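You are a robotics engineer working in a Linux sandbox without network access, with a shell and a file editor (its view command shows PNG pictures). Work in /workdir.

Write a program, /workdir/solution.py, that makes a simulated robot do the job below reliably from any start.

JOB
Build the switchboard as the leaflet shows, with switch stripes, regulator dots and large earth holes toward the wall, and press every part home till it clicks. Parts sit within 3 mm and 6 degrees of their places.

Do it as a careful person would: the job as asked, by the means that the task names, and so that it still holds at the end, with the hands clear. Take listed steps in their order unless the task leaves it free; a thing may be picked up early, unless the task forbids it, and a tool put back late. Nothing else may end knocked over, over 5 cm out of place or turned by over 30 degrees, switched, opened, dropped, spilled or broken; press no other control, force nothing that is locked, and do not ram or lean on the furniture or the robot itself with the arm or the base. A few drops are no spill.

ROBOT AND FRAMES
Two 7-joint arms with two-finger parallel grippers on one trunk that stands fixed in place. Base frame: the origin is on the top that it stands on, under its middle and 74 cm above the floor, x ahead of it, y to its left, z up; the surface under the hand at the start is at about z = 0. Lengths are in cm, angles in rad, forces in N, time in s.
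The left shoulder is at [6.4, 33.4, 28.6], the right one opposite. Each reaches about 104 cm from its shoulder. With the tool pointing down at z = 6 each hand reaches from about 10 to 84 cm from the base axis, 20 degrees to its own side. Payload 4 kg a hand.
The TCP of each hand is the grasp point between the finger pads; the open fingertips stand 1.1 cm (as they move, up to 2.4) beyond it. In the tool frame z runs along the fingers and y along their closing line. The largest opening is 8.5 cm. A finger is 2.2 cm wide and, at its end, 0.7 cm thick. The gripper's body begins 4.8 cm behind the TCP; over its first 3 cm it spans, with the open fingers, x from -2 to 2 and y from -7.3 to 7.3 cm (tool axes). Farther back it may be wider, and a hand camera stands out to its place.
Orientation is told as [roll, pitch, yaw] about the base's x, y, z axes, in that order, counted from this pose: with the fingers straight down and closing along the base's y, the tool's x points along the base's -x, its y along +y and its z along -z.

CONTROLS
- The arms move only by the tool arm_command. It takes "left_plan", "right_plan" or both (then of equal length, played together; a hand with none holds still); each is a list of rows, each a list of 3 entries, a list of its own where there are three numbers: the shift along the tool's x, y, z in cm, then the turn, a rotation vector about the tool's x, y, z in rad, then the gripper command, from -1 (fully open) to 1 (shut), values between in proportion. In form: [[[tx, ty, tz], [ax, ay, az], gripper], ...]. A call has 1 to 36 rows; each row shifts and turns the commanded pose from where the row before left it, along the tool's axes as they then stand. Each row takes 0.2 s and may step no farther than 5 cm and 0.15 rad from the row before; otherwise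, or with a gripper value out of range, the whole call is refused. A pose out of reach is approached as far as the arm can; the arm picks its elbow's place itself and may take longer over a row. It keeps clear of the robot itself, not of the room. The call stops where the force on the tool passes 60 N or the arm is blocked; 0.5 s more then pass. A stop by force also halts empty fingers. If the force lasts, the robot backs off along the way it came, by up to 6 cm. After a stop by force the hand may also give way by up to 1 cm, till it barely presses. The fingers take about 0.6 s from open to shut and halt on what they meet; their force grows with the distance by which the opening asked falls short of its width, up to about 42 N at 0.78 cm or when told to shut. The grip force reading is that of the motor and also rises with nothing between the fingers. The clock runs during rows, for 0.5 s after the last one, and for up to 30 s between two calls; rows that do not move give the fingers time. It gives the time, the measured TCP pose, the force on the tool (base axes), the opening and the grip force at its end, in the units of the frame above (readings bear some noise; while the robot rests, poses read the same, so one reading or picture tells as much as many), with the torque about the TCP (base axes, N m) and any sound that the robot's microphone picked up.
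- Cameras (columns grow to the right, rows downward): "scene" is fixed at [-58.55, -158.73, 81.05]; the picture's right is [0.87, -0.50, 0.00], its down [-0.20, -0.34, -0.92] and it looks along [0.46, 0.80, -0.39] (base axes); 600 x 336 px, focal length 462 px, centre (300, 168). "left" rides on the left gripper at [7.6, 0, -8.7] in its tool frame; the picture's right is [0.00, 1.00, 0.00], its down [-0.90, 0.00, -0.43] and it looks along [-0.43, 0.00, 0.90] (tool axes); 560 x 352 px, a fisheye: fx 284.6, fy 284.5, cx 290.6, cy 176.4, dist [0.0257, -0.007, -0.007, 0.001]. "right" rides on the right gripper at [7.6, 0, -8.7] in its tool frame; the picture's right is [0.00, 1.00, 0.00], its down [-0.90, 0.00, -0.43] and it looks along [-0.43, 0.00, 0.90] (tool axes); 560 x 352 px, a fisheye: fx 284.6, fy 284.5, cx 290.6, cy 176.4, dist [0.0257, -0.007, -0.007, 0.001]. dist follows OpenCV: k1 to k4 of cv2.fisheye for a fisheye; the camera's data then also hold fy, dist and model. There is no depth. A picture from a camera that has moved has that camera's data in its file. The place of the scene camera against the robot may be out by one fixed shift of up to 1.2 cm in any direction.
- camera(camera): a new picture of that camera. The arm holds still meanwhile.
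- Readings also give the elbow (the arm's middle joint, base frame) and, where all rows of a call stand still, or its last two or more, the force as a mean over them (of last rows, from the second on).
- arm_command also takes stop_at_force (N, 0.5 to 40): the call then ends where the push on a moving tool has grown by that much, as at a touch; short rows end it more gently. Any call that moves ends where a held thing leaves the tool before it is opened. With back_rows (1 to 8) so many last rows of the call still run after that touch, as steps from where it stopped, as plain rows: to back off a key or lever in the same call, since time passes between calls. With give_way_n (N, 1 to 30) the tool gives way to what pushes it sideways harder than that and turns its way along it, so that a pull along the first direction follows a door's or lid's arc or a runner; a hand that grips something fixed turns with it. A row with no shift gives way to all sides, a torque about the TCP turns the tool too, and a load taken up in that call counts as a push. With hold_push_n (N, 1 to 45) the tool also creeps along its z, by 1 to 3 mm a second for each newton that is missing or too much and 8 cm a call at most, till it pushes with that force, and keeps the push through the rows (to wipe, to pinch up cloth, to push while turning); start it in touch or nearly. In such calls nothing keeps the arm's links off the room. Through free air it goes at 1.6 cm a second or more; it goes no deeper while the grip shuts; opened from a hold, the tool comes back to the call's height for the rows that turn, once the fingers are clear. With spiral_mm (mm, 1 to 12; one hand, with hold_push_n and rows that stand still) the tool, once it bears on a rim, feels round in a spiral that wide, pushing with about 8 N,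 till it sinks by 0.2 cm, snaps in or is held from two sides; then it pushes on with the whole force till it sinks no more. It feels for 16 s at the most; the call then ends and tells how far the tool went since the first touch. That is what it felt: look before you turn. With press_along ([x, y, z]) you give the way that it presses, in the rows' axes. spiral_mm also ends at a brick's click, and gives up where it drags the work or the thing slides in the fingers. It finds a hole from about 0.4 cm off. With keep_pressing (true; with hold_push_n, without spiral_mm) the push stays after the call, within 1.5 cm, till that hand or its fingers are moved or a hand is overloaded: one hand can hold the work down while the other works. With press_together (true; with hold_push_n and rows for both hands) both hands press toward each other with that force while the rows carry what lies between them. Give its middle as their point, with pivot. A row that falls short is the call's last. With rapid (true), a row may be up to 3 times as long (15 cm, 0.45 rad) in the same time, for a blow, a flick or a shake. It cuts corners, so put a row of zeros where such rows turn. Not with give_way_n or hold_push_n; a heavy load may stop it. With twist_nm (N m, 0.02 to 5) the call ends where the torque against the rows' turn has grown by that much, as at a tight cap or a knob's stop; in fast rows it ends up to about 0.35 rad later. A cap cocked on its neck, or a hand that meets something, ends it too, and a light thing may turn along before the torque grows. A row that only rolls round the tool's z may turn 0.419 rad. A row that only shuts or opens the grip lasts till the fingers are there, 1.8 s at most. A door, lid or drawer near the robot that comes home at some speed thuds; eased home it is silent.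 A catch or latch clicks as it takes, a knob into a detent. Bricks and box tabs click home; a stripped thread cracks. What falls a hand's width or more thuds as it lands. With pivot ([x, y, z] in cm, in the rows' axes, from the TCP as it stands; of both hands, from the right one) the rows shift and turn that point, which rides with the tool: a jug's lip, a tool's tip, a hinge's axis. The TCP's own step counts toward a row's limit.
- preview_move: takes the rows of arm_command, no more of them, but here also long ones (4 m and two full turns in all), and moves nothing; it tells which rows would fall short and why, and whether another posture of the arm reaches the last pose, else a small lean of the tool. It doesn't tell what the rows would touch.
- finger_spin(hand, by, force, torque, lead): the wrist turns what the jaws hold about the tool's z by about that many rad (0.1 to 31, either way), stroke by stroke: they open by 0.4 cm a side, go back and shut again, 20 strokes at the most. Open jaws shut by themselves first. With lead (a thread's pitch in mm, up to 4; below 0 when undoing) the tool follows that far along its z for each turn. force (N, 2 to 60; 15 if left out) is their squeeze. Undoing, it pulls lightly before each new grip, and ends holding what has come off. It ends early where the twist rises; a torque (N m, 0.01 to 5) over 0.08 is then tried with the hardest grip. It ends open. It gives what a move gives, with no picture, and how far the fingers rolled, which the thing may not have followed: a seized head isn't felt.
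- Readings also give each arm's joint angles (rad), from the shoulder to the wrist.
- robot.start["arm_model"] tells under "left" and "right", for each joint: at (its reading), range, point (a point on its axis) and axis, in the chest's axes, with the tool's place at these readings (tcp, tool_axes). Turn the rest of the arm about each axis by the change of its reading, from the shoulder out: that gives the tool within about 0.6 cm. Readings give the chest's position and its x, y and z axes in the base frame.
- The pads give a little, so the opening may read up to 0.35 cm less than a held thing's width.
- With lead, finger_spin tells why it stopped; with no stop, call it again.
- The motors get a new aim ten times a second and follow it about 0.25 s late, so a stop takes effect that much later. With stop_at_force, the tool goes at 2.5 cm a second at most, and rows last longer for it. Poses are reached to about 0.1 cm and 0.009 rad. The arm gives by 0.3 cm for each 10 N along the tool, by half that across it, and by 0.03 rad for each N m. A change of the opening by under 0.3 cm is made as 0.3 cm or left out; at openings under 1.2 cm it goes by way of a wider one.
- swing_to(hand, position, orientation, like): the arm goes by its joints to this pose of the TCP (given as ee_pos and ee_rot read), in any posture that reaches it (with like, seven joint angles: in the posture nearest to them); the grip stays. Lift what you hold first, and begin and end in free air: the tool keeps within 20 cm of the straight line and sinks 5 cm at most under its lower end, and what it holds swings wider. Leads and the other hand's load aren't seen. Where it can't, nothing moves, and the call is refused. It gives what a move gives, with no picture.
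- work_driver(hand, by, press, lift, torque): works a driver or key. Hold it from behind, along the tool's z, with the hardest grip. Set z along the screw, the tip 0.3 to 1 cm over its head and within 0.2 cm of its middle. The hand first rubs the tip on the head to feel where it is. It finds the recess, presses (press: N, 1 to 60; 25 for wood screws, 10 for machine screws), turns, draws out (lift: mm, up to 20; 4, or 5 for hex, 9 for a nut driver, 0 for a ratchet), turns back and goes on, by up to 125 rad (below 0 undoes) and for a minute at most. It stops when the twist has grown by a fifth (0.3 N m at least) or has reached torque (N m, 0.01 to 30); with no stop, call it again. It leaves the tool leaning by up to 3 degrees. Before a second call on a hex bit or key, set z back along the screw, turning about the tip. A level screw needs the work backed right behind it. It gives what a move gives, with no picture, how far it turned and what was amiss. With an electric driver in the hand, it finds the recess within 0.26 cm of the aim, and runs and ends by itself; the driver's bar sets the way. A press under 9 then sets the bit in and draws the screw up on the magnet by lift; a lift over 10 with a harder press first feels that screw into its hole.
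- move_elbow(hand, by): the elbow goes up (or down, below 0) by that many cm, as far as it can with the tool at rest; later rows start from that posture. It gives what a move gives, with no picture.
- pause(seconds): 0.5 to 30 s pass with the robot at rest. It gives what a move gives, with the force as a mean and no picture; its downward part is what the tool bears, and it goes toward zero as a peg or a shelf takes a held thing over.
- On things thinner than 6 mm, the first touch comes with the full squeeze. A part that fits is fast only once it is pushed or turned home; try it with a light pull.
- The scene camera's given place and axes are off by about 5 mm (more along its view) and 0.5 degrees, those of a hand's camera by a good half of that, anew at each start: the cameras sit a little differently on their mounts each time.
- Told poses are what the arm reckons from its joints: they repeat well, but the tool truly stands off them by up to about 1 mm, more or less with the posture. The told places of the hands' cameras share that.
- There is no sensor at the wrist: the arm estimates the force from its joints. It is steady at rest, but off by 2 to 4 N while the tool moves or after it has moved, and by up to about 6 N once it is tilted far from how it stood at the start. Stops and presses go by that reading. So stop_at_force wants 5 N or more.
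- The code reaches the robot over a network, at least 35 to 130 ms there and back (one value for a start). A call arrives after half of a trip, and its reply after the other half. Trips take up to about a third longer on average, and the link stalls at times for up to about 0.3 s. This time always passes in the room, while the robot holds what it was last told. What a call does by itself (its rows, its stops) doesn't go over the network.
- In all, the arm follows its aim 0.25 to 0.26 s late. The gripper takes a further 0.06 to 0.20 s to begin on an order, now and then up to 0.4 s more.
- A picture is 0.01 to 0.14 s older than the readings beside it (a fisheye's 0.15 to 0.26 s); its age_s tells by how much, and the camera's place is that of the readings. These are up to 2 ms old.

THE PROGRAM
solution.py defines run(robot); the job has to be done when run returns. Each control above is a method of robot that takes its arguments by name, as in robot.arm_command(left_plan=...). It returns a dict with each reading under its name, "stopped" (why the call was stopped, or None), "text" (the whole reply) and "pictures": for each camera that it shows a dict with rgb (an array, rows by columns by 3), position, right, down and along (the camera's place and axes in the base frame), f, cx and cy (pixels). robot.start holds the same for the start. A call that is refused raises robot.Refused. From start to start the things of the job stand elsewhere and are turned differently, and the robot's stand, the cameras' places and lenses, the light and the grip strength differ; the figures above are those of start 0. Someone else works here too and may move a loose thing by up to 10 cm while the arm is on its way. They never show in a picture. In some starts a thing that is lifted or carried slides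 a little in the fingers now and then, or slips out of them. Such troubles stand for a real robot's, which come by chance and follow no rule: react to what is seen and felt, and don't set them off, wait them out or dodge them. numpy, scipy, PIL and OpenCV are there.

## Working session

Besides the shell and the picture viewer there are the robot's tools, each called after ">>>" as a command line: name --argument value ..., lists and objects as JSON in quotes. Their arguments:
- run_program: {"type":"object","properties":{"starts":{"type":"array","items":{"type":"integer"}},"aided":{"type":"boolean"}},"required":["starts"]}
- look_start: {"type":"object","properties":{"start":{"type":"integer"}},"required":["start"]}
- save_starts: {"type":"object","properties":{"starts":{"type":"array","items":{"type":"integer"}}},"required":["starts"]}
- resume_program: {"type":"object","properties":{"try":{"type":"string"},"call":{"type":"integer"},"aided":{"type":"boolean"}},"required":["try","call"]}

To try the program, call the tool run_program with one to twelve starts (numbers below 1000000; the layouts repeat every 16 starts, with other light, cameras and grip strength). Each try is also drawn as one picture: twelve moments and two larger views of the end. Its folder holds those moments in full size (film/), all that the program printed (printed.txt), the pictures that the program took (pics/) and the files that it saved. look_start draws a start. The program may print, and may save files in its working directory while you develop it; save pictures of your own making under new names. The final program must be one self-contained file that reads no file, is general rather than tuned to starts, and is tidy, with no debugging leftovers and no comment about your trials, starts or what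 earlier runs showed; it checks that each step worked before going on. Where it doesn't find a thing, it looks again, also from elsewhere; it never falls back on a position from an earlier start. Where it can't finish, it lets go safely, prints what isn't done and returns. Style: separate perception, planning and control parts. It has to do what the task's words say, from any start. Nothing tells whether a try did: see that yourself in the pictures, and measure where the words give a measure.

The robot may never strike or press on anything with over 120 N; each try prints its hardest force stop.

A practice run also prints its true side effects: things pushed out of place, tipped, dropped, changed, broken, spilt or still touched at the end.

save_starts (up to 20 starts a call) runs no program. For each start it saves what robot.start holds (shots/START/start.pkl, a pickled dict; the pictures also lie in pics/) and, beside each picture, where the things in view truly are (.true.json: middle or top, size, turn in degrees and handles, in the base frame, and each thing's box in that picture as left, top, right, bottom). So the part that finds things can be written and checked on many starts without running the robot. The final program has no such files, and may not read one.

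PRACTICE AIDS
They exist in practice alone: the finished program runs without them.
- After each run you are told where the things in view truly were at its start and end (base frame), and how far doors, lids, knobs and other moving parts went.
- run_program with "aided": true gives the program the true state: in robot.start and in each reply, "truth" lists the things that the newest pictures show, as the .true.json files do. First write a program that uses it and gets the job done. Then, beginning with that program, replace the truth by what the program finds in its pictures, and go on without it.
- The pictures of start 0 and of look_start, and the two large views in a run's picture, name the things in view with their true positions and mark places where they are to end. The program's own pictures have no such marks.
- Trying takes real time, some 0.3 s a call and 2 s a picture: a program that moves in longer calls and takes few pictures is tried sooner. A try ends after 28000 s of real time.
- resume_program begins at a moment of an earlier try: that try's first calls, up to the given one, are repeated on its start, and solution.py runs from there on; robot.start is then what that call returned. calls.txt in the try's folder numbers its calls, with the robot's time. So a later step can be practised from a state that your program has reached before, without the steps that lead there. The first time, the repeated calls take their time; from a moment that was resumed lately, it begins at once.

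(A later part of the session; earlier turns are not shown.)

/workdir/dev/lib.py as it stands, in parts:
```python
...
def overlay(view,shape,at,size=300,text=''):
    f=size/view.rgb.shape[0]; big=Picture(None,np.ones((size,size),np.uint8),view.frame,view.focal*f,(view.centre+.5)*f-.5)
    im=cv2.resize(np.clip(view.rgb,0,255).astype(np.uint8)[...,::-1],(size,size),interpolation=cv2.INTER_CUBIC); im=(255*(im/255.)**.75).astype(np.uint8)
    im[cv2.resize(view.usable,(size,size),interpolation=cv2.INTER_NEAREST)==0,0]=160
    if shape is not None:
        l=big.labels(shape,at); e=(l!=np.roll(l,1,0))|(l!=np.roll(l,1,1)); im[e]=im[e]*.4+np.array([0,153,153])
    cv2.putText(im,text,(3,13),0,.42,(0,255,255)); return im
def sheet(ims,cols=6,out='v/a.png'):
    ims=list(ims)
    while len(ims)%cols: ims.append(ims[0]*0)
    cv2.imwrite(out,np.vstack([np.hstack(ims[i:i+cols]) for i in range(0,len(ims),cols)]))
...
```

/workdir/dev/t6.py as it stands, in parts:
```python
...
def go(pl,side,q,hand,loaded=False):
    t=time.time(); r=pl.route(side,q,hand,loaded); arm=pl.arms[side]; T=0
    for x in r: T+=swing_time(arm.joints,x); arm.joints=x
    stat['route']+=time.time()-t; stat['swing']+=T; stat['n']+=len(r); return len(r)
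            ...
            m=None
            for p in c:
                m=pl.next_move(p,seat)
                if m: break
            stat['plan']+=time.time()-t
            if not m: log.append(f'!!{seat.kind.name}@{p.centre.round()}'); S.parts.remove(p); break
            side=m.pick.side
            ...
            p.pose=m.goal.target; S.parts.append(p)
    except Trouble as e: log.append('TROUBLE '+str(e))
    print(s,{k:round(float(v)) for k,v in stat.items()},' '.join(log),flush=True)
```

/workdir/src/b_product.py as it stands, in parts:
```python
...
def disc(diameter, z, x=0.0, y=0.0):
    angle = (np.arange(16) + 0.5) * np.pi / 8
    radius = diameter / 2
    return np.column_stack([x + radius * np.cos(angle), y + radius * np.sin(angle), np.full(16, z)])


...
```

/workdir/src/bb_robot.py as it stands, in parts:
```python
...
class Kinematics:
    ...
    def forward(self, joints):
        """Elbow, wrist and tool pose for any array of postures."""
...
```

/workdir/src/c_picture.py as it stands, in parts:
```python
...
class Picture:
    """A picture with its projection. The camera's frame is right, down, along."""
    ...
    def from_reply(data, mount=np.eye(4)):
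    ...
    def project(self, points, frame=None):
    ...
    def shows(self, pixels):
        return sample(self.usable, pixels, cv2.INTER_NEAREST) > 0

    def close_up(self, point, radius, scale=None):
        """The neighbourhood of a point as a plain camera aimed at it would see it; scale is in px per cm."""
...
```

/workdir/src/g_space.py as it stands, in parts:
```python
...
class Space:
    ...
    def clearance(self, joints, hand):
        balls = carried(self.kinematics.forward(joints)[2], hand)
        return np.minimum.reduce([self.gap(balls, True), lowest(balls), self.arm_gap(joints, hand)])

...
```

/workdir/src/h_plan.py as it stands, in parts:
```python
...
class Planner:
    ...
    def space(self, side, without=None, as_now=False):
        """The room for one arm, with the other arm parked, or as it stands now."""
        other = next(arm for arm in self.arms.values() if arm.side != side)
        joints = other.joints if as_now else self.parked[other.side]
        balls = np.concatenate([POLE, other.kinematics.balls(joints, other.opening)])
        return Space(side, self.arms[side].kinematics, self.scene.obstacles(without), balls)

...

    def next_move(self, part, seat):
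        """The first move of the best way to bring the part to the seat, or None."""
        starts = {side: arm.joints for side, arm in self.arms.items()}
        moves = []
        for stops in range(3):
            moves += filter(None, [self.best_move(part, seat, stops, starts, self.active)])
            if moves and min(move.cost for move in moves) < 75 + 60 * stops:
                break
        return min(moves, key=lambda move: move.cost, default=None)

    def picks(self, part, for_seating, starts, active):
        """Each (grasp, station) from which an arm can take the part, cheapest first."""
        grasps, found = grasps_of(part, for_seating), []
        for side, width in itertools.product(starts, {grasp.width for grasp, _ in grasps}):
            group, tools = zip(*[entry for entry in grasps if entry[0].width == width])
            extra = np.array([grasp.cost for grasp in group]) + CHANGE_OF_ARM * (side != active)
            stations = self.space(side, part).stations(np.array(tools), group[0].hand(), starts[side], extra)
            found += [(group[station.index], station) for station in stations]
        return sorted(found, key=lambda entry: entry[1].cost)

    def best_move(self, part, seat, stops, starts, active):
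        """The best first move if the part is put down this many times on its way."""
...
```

```bash
cd /workdir; python - <<'EOF'
p='/workdir/src/h_plan.py'; s=open(p).read()
a=s.index("    def next_move"); b=s.index("    def picks")
s=s[:a]+'''    def next_move(self, parts, seat):
        """The first move of a good way to bring one of these parts to the seat, or None."""
        starts = {side: arm.joints for side, arm in self.arms.items()}
        best = None
        for stops, part in itertools.product(range(3), parts):
            if best and best.cost < 25 + 55 * stops:
                break
            move = self.best_move(part, seat, stops, starts, self.active)
            best = move if move and (not best or move.cost < best.cost) else best
        return best

'''+s[b:]
open(p,'w').write(s)
p='/workdir/dev/t6.py'; s=open(p).read()
s=s.replace("""            m=None
            for p in c:
                m=pl.next_move(p,seat)
                if m: break
""","""            m=pl.next_move(c,seat); p=m.part if m else c[0]
""")
s=s.replace("    except Trouble as e: log.append('TROUBLE '+str(e))","    except Trouble as e: log.append('TROUBLE '+str(e)); pickle.dump(last,open('/tmp/last.pkl','wb')); print(last)")
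s=s.replace("    t=time.time(); r=pl.route","    global last; sp=pl.space(side,as_now=True); a=pl.arms[side]; last=(side,a.joints,q,sp.clearance(np.array([a.joints,q]),hand),a.kinematics.forward(np.array([a.joints,q]))[2][:,:3,3],loaded)\n    t=time.time(); r=pl.route")
open(p,'w').write(s)
EOF
(timeout 550 python dev/t6.py 0 1 2 3 4 5 6 7 > /tmp/a.txt &  timeout 550 python dev/t6.py 8 9 10 11 12 13 14 15 > /tmp/b.txt; wait); cat /tmp/a.txt /tmp/b.txt
```

```text
('right', array([ 1.39,  0.66, -0.  ,  1.82, -0.82,  0.65,  1.89]), array([ 1.67,  1.02, -0.45,  1.1 ,  0.65,  1.54,  0.44]), array([3.  , 1.27]), array([[ 1.35, 18.66,  9.67],
       [ 0.49, 19.16,  9.67]]), False)
0 {'plan': 6, 'route': 1, 'swing': 224, 'n': 65} lwhi45>T-41(54) lwhi0>S0(8) lwhi-28>T58(85) lwhi0>S0(18) lwhi-15>T-15(99) lwhi-28>T58(62) lwhi0>S0(11) lbla-15>T-15(125) rbla52>T-34(91) rbla0>S0(9) rwhi0>T0(79) rwhi45>T-41(47) rwhi0>S0(9) !!white switch@[ 0. -9.  1.] rreg0>S0(14) rout0>S0(21) rred-42>T44(53) rred0>S0(12) rind-28>T58(53) rind0>S0(13) rbla28>T28(103) TROUBLE there is no clear way for the arm
('left', array([-1.8 , -0.25,  0.  ,  1.35,  0.  ,  1.9 ,  0.  ]), array([ 1.58,  1.21, -0.45,  1.09,  0.78,  1.93, -2.9 ]), array([3.  , 1.12]), array([[ 1.09, 54.42, 52.97],
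       [11.82, -9.98,  9.32]]), False)
1 {'plan': 4, 'route': 2, 'swing': 251, 'n': 64} lwhi45>T-41(70) lwhi0>S0(18) rwhi-28>T58(101) rwhi0>S0(14) rwhi28>T28(101) rwhi45>T-41(51) rwhi0>S0(11) lbla52>T-34(107) lbla0>S0(27) lwhi-15>T-15(119) rwhi-28>T58(71) rwhi0>S0(13) rwhi-15>T-15(121) rwhi-28>T58(54) rwhi0>S0(10) rreg0>S0(17) rout0>S0(12) TROUBLE there is no clear way for the arm
2 {'plan': 4, 'route': 5, 'swing': 376, 'n': 110} lwhi-35>T51(51) lwhi0>S0(7) lwhi-28>T58(56) lwhi0>S0(15) lwhi-28>T58(56) lwhi0>S0(15) lbla45>T-41(53) lbla0>S0(9) lwhi-28>T58(47) lwhi0>S0(8) lwhi0>T0(114) lwhi-28>T58(60) lwhi0>S0(10) rreg0>S0(48) rout20>S20(48) lred-28>T58(64) lred0>S0(10) rind-42>T44(101) rind10>S10(31) lbla45>T-41(67) lbla0>S0(10) lred0>T0(80) lred-28>T58(51) lred0>S0(15) rout0>S0(30) llen0>S0(24) lreg-20>S-20(60) lcov0>S0(34)
('left', array([-1.8 , -0.25,  0.  ,  1.35,  0.  ,  1.9 ,  0.  ]), array([1.36, 1.11, 0.  , 0.79, 0.38, 0.88, 2.29]), array([3. , 2.3]), array([[  1.09,  54.42,  52.96],
       [ 31.43, -42.29,   9.67]]), False)
3 {'plan': 4, 'route': 1, 'swing': 223, 'n': 60} lwhi-28>T58(62) lwhi0>S0(10) rwhi52>T-34(82) rwhi0>S0(9) rwhi-15>T-15(116) rwhi45>T-41(58) rwhi0>S0(11) rbla-35>T51(60) rbla0>S0(11) rwhi0>T0(77) rwhi45>T-41(47) rwhi0>S0(9) rwhi58>T58(115) rwhi-28>T58(56) rwhi0>S0(15) rreg10>S10(64) rout0>S0(14) TROUBLE there is no clear way for the arm
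4 {'plan': 5, 'route': 2, 'swing': 351, 'n': 102} lwhi-35>T51(49) lwhi0>S0(7) lwhi-28>T58(46) lwhi0>S0(10) lwhi-28>T58(72) lwhi0>S0(10) lbla-28>T58(55) lbla0>S0(10) lwhi0>T0(104) lwhi-28>T58(52) lwhi0>S0(14) lwhi0>T0(83) lwhi-28>T58(53) lwhi0>S0(15) rreg0>S0(53) lout0>S0(35) lred-28>T58(53) lred0>S0(15) lind-35>T51(46) lind0>S0(9) lbla-35>T51(48) lbla0>S0(11) lred15>T15(100) lred45>T-41(53) lred0>S0(15) rout0>S0(38) llen0>S0(22) lreg0>S0(6) lcov0>S0(34)
5 {'plan': 4, 'route': 3, 'swing': 325, 'n': 89} lwhi-28>T58(66) lwhi0>S0(10) lwhi-28>T58(79) lwhi0>S0(14) lwhi-28>T58(54) lwhi0>S0(15) lbla-28>T58(50) lbla0>S0(9) lwhi15>T15(91) lwhi-28>T58(56) lwhi0>S0(14) lwhi0>T0(95) lwhi-28>T58(62) lwhi0>S0(15) lreg0>S0(15) lout-20>S-20(55) lred-35>T51(46) lred0>S0(8) lind-35>T51(53) lind0>S0(9) lbla-35>T-35(85) lbla-28>T58(48) lbla0>S0(10) !!red switch@[87. 25.  1.] rout0>S0(39) llen0>S0(23) lreg0>S0(6) lcov0>S0(35)
('right', array([-2.  , -0.25, -0.  ,  1.35, -0.  ,  1.9 , -0.  ]), array([ 1.38,  1.23, -0.  ,  0.37,  0.  ,  1.54, -0.57]), array([3. , 1.5]), array([[ -3.05, -53.04,  52.97],
       [ 19.7 ,  36.7 ,  10.87]]), False)
6 {'plan': 4, 'route': 0, 'swing': 177, 'n': 48} lwhi-28>T58(86) lwhi0>S0(13) lwhi0>T0(85) lwhi-42>T44(53) lwhi0>S0(12) lwhi0>T0(84) lwhi-42>T44(53) lwhi0>S0(12) lbla-28>T58(61) lbla0>S0(10) lwhi0>T0(88) lwhi-28>T58(54) lwhi0>S0(14) lwhi0>T0(88) lwhi-28>T58(53) lwhi0>S0(16) TROUBLE there is no clear way for the arm
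7 {'plan': 6, 'route': 1, 'swing': 347, 'n': 99} lwhi45>T-41(76) lwhi-10>S-10(28) rwhi-35>T51(77) rwhi0>S0(15) rwhi-28>T58(67) rwhi0>S0(11) rbla0>T0(101) rbla-28>T58(61) rbla0>S0(11) rwhi-28>T58(54) rwhi0>S0(14) rwhi-28>T-28(113) rwhi-28>T58(68) rwhi0>S0(23) rreg0>S0(17) rout0>S0(14) rred0>T0(107) rred-28>T58(56) rred0>S0(13) rind58>T-28(60) rind0>S0(9) rbla0>T0(91) rbla45>T-41(51) rbla0>S0(10) rred28>T28(96) rred-28>T58(52) rred0>S0(10) rout0>S0(8) rlen0>S0(13) rreg10>S10(54) rcov0>S0(33)
('right', array([ 1.16,  0.81, -0.  ,  1.93, -1.38,  0.92,  2.64]), array([ 1.65,  1.07, -0.45,  1.03,  0.45,  1.72,  0.02]), array([3.  , 2.15]), array([[ 1.71, 18.59,  9.44],
       [-1.84, 13.42, 10.39]]), True)
8 {'plan': 3, 'route': 1, 'swing': 93, 'n': 23} lwhi-28>T58(50) lwhi0>S0(8) rwhi-35>T51(114) rwhi10>S10(37) rwhi28>T28(114) TROUBLE there is no clear way for the arm
('right', array([ 1.19,  1.27, -0.  ,  0.44, -0.07,  1.92, -0.15]), array([ 1.49,  1.04, -0.45,  1.53,  1.36,  1.5 , -2.59]), array([2.01, 3.  ]), array([[25.28, 20.61,  9.67],
       [23.02, 19.31, 10.07]]), True)
9 {'plan': 5, 'route': 3, 'swing': 281, 'n': 81} lwhi45>T-41(63) lwhi0>S0(9) lwhi-28>T58(63) lwhi0>S0(20) lwhi-42>T44(64) lwhi0>S0(17) lbla-28>T58(105) lbla0>S0(26) lwhi0>T0(114) lwhi-35>T51(61) lwhi0>S0(18) lwhi0>T0(106) lwhi-35>T51(70) lwhi0>S0(23) rreg0>S0(23) rout0>S0(9) rred45>T-41(55) rred0>S0(8) rind-28>T58(66) rind0>S0(15) rbla-28>T-28(126) TROUBLE there is no clear way for the arm
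10 {'plan': 7, 'route': 1, 'swing': 325, 'n': 90} rwhi-28>T58(76) rwhi0>S0(11) rwhi-28>T58(51) rwhi0>S0(11) rwhi-28>T58(55) rwhi0>S0(15) rbla0>T0(88) rbla45>T-41(60) rbla0>S0(16) rwhi-15>T-15(117) rwhi52>T-34(54) rwhi0>S0(15) rwhi0>T0(111) rwhi-28>T58(77) rwhi-10>S-10(37) rreg-10>S-10(42) rout0>S0(11) rred-28>T58(55) rred0>S0(9) rind-28>T58(64) rind0>S0(10) rbla-35>T-35(90) rbla-35>T51(49) rbla0>S0(11) rred0>T0(99) rred-28>T58(67) rred0>S0(13) !!outlet@[ 13. -43.   1.] rlen-35>T-35(69) rlen0>S0(6) rreg-10>S-10(34) lcov10>S10(88)
11 {'plan': 5, 'route': 1, 'swing': 278, 'n': 72} lwhi-42>T44(66) lwhi0>S0(17) rwhi-28>T58(77) rwhi0>S0(10) rwhi-15>T-15(114) rwhi45>T-41(68) rwhi0>S0(9) rbla-10>S-10(39) rwhi0>T0(85) rwhi-28>T58(53) rwhi0>S0(15) !!white switch@[8. 7. 1.] rreg0>S0(15) rout0>S0(10) rred0>T0(81) rred-28>T58(52) rred0>S0(14) rind0>T0(108) rind-28>T58(63) rind0>S0(10) rbla58>T-28(54) rbla0>S0(10) !!red switch@[ 51. -11.   1.] rout0>S0(15) rlen0>S0(8) rreg-20>S-20(57) rcov0>S0(43)
12 {'plan': 6, 'route': 3, 'swing': 375, 'n': 95} lwhi-28>T58(59) lwhi0>S0(15) lwhi45>T-41(62) lwhi0>S0(10) lwhi15>T15(92) lwhi45>T-41(53) lwhi0>S0(11) lbla-42>T44(58) lbla0>S0(19) lwhi0>T0(104) lwhi45>T-41(68) lwhi0>S0(26) lwhi15>T15(127) lwhi-28>T58(69) rwhi0>S0(31) rreg0>S0(8) rout0>S0(29) rred45>T-41(54) rred0>S0(9) lind-28>T58(98) lind0>S0(31) rbla-28>T58(72) rbla0>S0(14) rred-35>T51(59) rred0>S0(13) rout0>S0(36) !!lens@[ 7. -4.  1.] rreg20>S20(56) rcov0>S0(33)
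13 {'plan': 4, 'route': 1, 'swing': 252, 'n': 70} lwhi45>T-41(56) lwhi0>S0(8) rwhi-35>T51(69) rwhi0>S0(10) rwhi45>T-41(54) rwhi0>S0(12) rbla-28>T58(56) rbla0>S0(13) rwhi35>T35(86) rwhi-28>T58(48) rwhi0>S0(10) !!white switch@[ 31. -28.   1.] rreg0>S0(12) rout0>S0(13) rred-28>T58(47) rred0>S0(9) !!indicator@[ 42. -40.   1.] rbla-28>T58(83) rbla0>S0(9) !!red switch@[10.  0.  1.] rout-10>S-10(46) rlen0>S0(6) rreg-42>T-42(55) rreg0>S0(8) rcov0>S0(44)
14 {'plan': 4, 'route': 1, 'swing': 299, 'n': 78} lwhi45>T-41(62) lwhi0>S0(12) lwhi-35>T51(61) lwhi0>S0(18) lwhi45>T-41(57) lwhi0>S0(14) lbla-35>T51(62) lbla0>S0(17) rwhi-28>T58(121) rwhi0>S0(8) !!white switch@[11.  3.  1.] rreg0>S0(11) rout0>S0(13) rred-28>T58(64) rred0>S0(18) rind45>T-41(56) rind0>S0(10) rbla-35>T51(57) rbla0>S0(9) rred15>T15(96) rred-28>T58(60) rred0>S0(8) rout0>S0(13) rlen0>S0(7) rreg-20>S-20(58) rcov0>S0(41)
15 {'plan': 5, 'route': 3, 'swing': 351, 'n': 94} lwhi45>T-41(64) lwhi0>S0(8) rwhi-35>T51(72) rwhi0>S0(14) rwhi45>T-41(58) rwhi0>S0(11) rbla-28>T58(54) rbla0>S0(10) rwhi-28>T58(60) rwhi0>S0(12) rwhi-28>T58(64) rwhi0>S0(17) rreg10>S10(34) rout0>S0(8) rred45>T-41(60) rred0>S0(8) rind45>T-41(51) rind0>S0(9) rbla15>T15(107) rbla-28>T58(63) rbla0>S0(17) rred45>T-41(55) rred0>S0(10) rout0>S0(29) llen0>S0(43) rreg0>S0(36) rcov0>S0(35)
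```

```bash
cd /workdir; cat dev/pole.py; ls runs/004_start0 runs/005_start0 | tr '\n' ' '; python - <<'EOF'
exec(open('/workdir/dev/lib.py').read())
ims=[]
for s in (0,1,2,5,8,10,12,14):
    d=pickle.load(open(f'shots/{s}/start.pkl','rb')); p=Picture.from_reply(d['pictures']['scene']); v=p.close_up(np.array([0,0,10.]),24,9)
    ims.append(overlay(v,None,None,440,f'{s} {p.eye.round()}'))
sheet(ims,4)
EOF
```

```text
import sys; sys.path.insert(0,'dev')
from base import *
import glob
P=[]
for s in range(16):
    d=pickle.load(open(f'shots/{s}/start.pkl','rb'))
    for c,p in d['pictures'].items():
        uv=project(p,[-3,0,8]); D=np.linalg.norm(np.array([-3,0,8])-p['position'])
        if 20<uv[0]<540 and 20<uv[1]<330: P.append((c=='scene',D,f'{s}{c}',p))
for f in glob.glob('runs/00[3469]_start0/*.pkl'):
    p=list(pickle.load(open(f,'rb'))['pictures'].values())[0]
    uv=project(p,[-3,0,8]); D=np.linalg.norm(np.array([-3,0,8])-p['position'])
    if 20<uv[0]<540 and 20<uv[1]<330 and p.get('model')=='fisheye': P.append((False,D,f[5:8]+f.split('/')[-1],p))
P.sort(key=lambda a:a[:2]); hand=[a for a in P if not a[0]]; sc=[a for a in P if a[0]]
print(len(hand),[(a[2],np.round(a[3]['position']).tolist()) for a in sc])
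ims=[]
for _,D,n,p in hand[:12]+sc[::3][:6]:
    uv=project(p,[-4,0,14]); s=150/(p['f']/D*(24 if D<100 else 40)); 
    M=np.array([[s,0,150-s*uv[0]],[0,s,150-s*uv[1]]]); im=cv2.warpAffine(p['rgb'][...,::-1].copy(),M,(300,300),flags=cv2.INTER_CUBIC)
    def line(X,c): cv2.polylines(im,[((project(p,X)@M[:,:2].T+M[:,2])).astype(np.int32)],False,c,1)
    a=np.linspace(0,6.29,30)
    line(np.c_[5*np.cos(a),5*np.sin(a),0*a]+[-3,0,0],(0,0,255))
    for z in (0,10,20,30): line(np.c_[np.linspace(-10,0,5),0*a[:5],z+0*a[:5]],(0,255,255))
    line(np.c_[0*a,0*a,a*5],(255,255,0))
    cv2.putText(im,f"{n} {np.round(p['position']).astype(int)}",(3,15),0,.5,(0,255,255)); ims.append(im)
while len(ims)%6: ims.append(ims[0]*0)
cv2.imwrite('v/a.png',np.vstack([np.hstack(ims[i:i+6]) for i in range(0,len(ims),6)]))
runs/004_start0: calL0.pkl calL1.pkl calL2.pkl calL3.pkl calL4.pkl calL5.pkl calL6.pkl calR0.pkl calR1.pkl calR2.pkl calR3.pkl calR4.pkl calR5.pkl calls.txt film film.png hand0.pkl hand1.pkl hand2.pkl hand3.pkl hand4.pkl handg0.pkl handg1.pkl handg2.pkl handg3.pkl handg4.pkl own0.pkl own1.pkl own2.pkl own3.pkl own4.pkl pics printed.txt solution.py  runs/005_start0: calls.txt film film.png pics printed.txt solution.py wa.pkl wb.pkl wc.pkl 
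```

View /workdir/v/a.png

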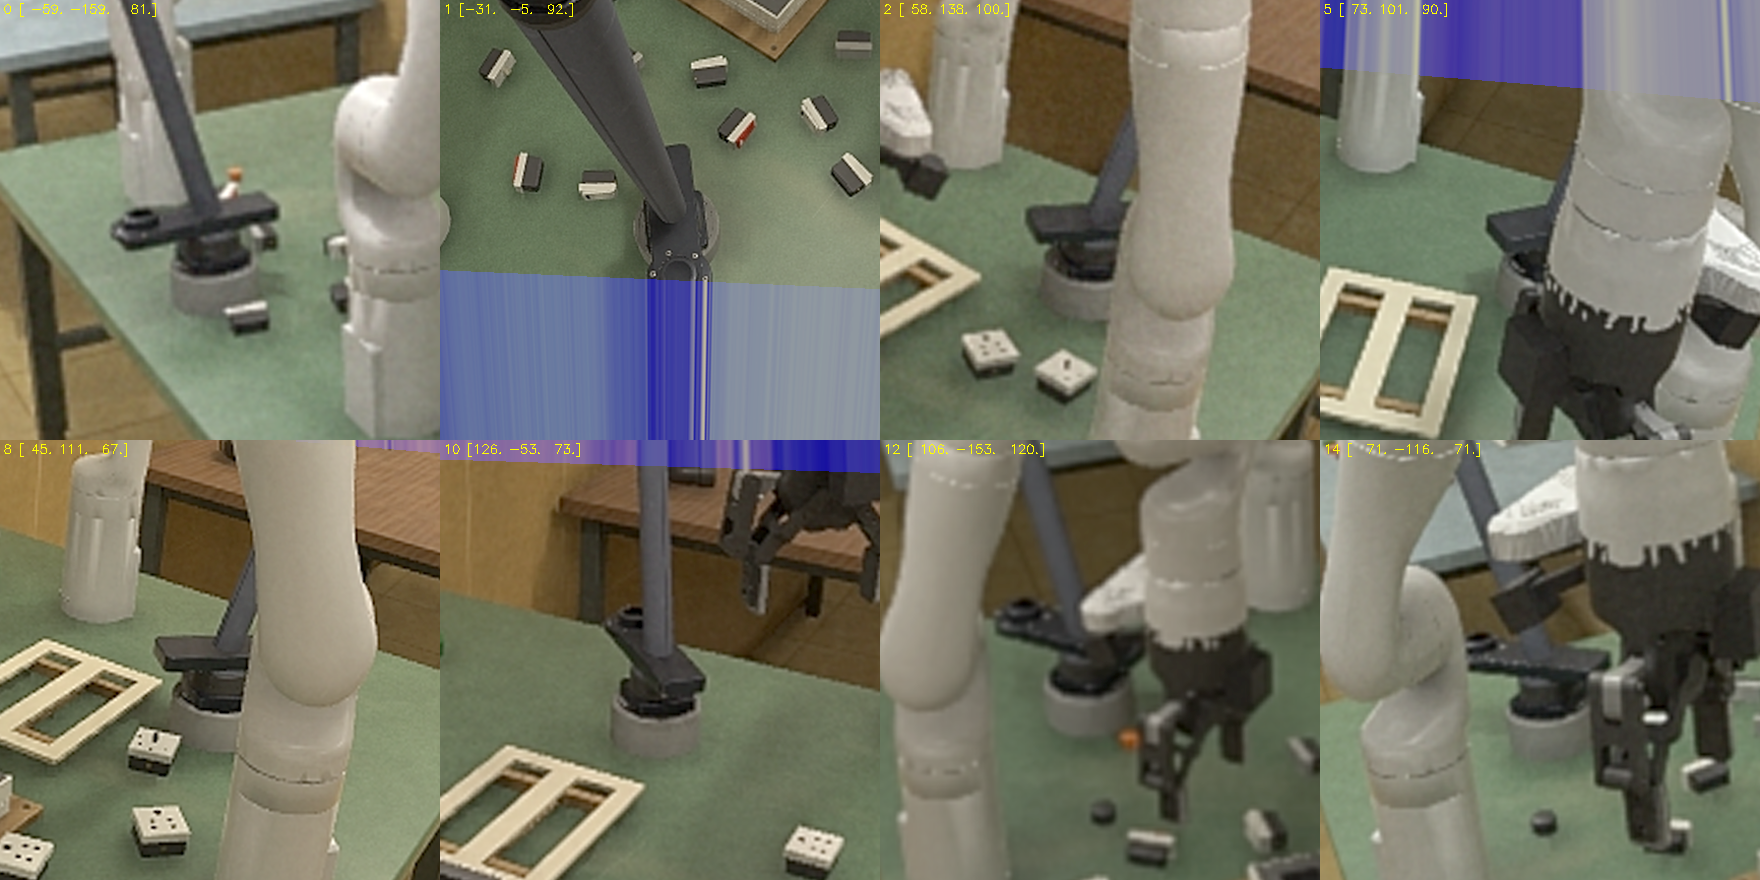

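```bash
cd /workdir; cat > dev/pole2.py <<'EOF'
exec(open('/workdir/dev/lib.py').read())
ims=[]
def draw(v,size=440):
    im=overlay(v,None,None,size); f=size/v.rgb.shape[0]
    def line(P,c,closed=False): cv2.polylines(im,[(((v.project(np.array(P,float))+.5)*f-.5)*16).astype(np.int32)],closed,c,1,cv2.LINE_AA,4)
    for z in (0,5): line(disc(9.8,z),(0,0,255),True)
    line(disc(8.4,8),(0,128,255),True)
    for z in (10,12.3): line([(-13,-3,z),(8,-3,z),(8,3,z),(-13,3,z)],(0,255,255),True)
    for z in (14,22,30,45,60,80): line(disc(4,z,0-(z-12)*.27),(255,255,0),True)
    return im
for s in (0,1,2,8,10,12,14):
    d=pickle.load(open(f'shots/{s}/start.pkl','rb')); p=Picture.from_reply(d['pictures']['scene']); ims.append(draw(p.close_up(np.array([0,0,13.]),22,12)))
P=[]
for s in range(16):
    d=pickle.load(open(f'shots/{s}/start.pkl','rb'))
    for c in SIDES: P.append(Picture.from_reply(d['pictures'][c]))
for f in glob.glob('runs/00[3469]_start0/*.pkl'): P.append(Picture.from_reply(list(pickle.load(open(f,'rb'))['pictures'].values())[0]))
P=[p for p in P if p.fisheye is not None and p.shows(p.project(np.array([[0,0,0.],[0,0,12],[8,0,12]]))).all()]
P.sort(key=lambda p:np.linalg.norm(p.eye)); print(len(P),[p.eye.round() for p in P[:9]])
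for p in P[:5]: ims.append(draw(p.close_up(np.array([0,0,9.]),20,12)))
sheet(ims,4)
EOF
python dev/pole2.py
```

```text
18 [array([ 26., -21.,  23.]), array([ 30., -23.,  28.]), array([32., -3., 37.]), array([32., -3., 37.]), array([32., -3., 37.]), array([32., -3., 37.]), array([32., -3., 37.]), array([45., 25., 21.]), array([ 32., -30.,  43.])]
```

View /workdir/v/a.png

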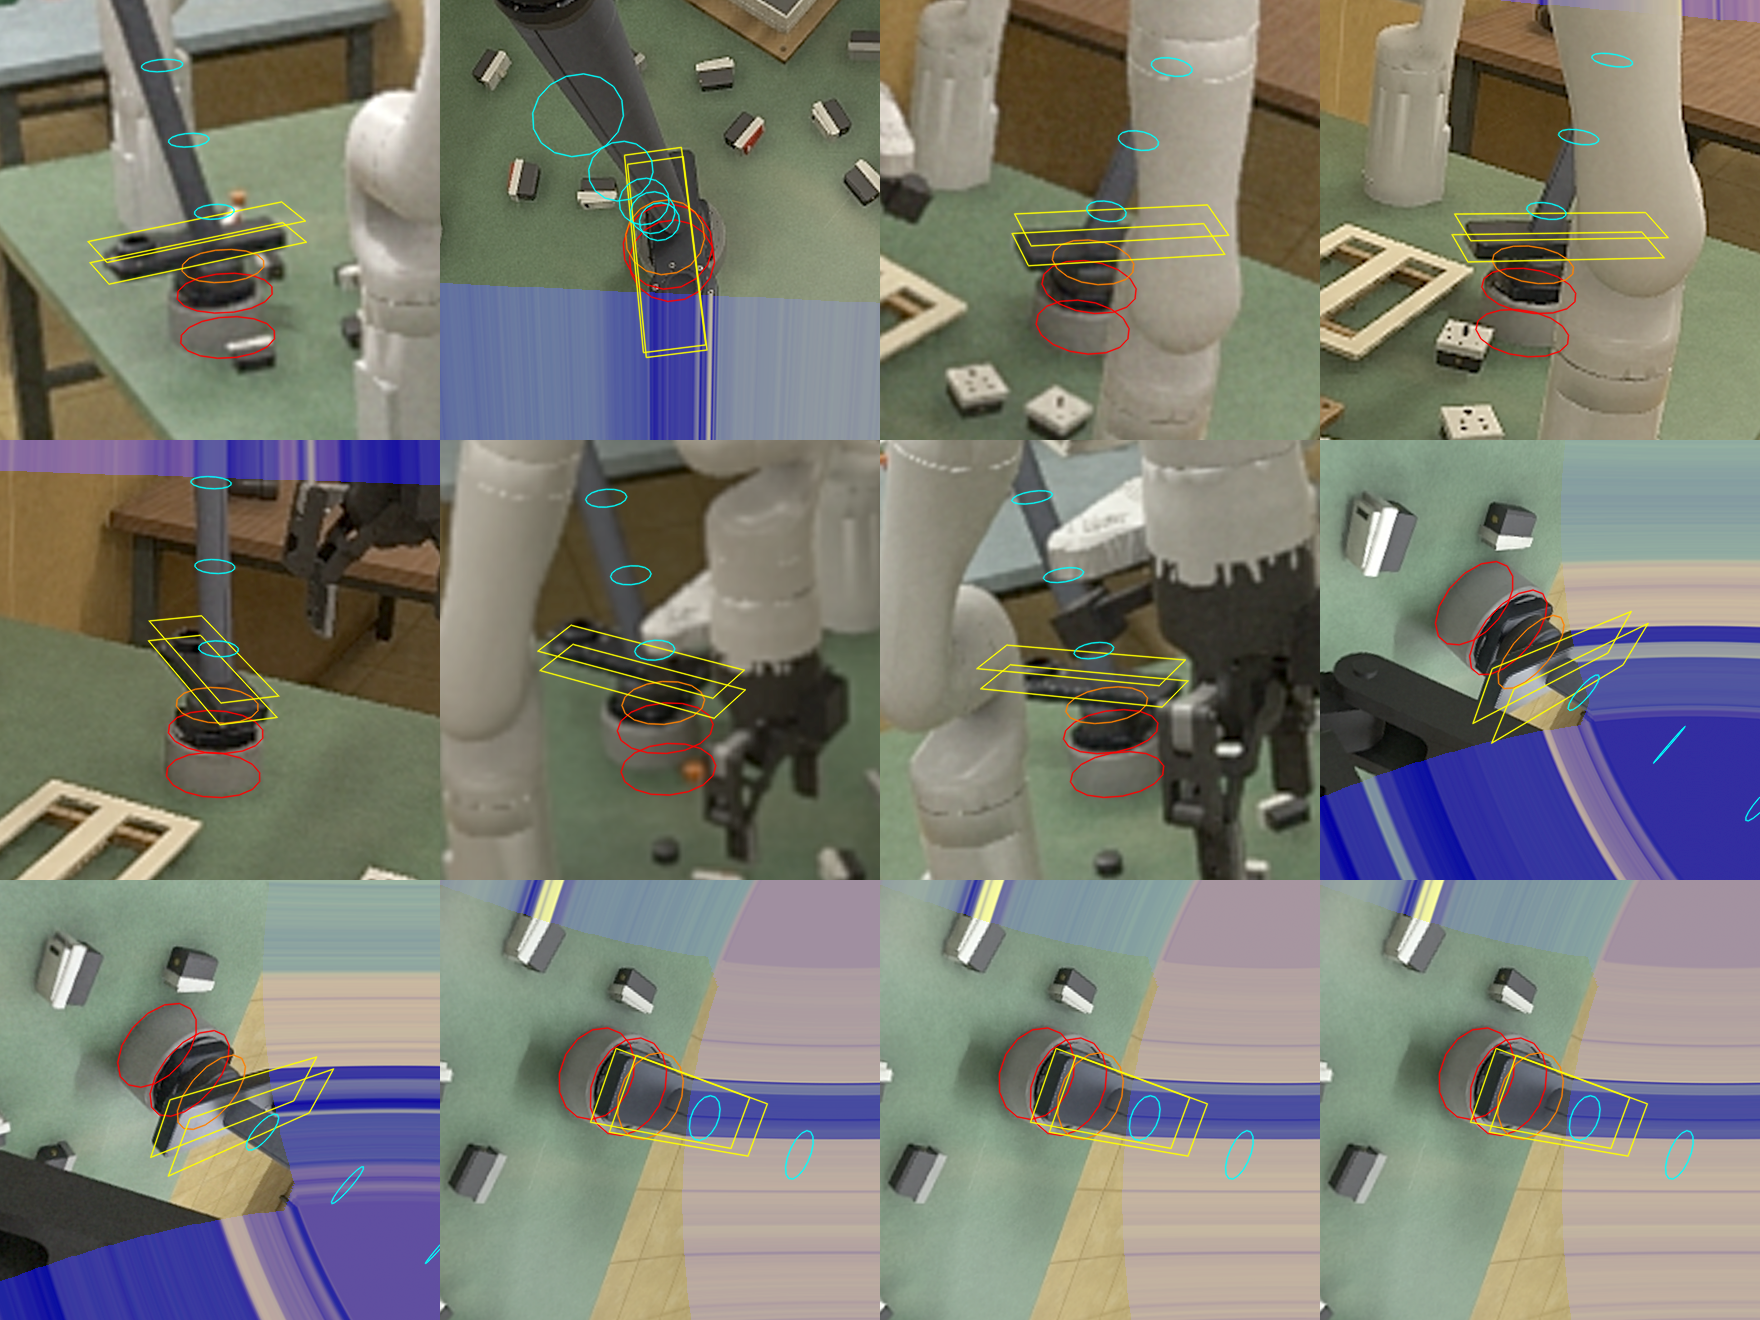

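```bash
cd /workdir; python - <<'EOF'
exec(open('/workdir/dev/lib.py').read())
ims=[]
for s in range(16):
    d=pickle.load(open(f'shots/{s}/start.pkl','rb')); p=Picture.from_reply(d['pictures']['scene']); im=p.rgb.astype(np.uint8)[...,::-1].copy()
    for k,c in ((.15,(0,0,255)),(.35,(0,255,255))):
        for z in range(12,120,12):
            q=p.project(np.array([-1-(z-12)*k,0,z]))
            if np.abs(q).max()<2000: cv2.circle(im,tuple(q.astype(int).tolist()),2,c,-1)
    cv2.putText(im,str(s),(3,20),0,.7,(0,255,255),2); ims.append(cv2.resize(im,(480,269),interpolation=cv2.INTER_AREA))
sheet(ims,4)
EOF
```

```text
(no output)
```

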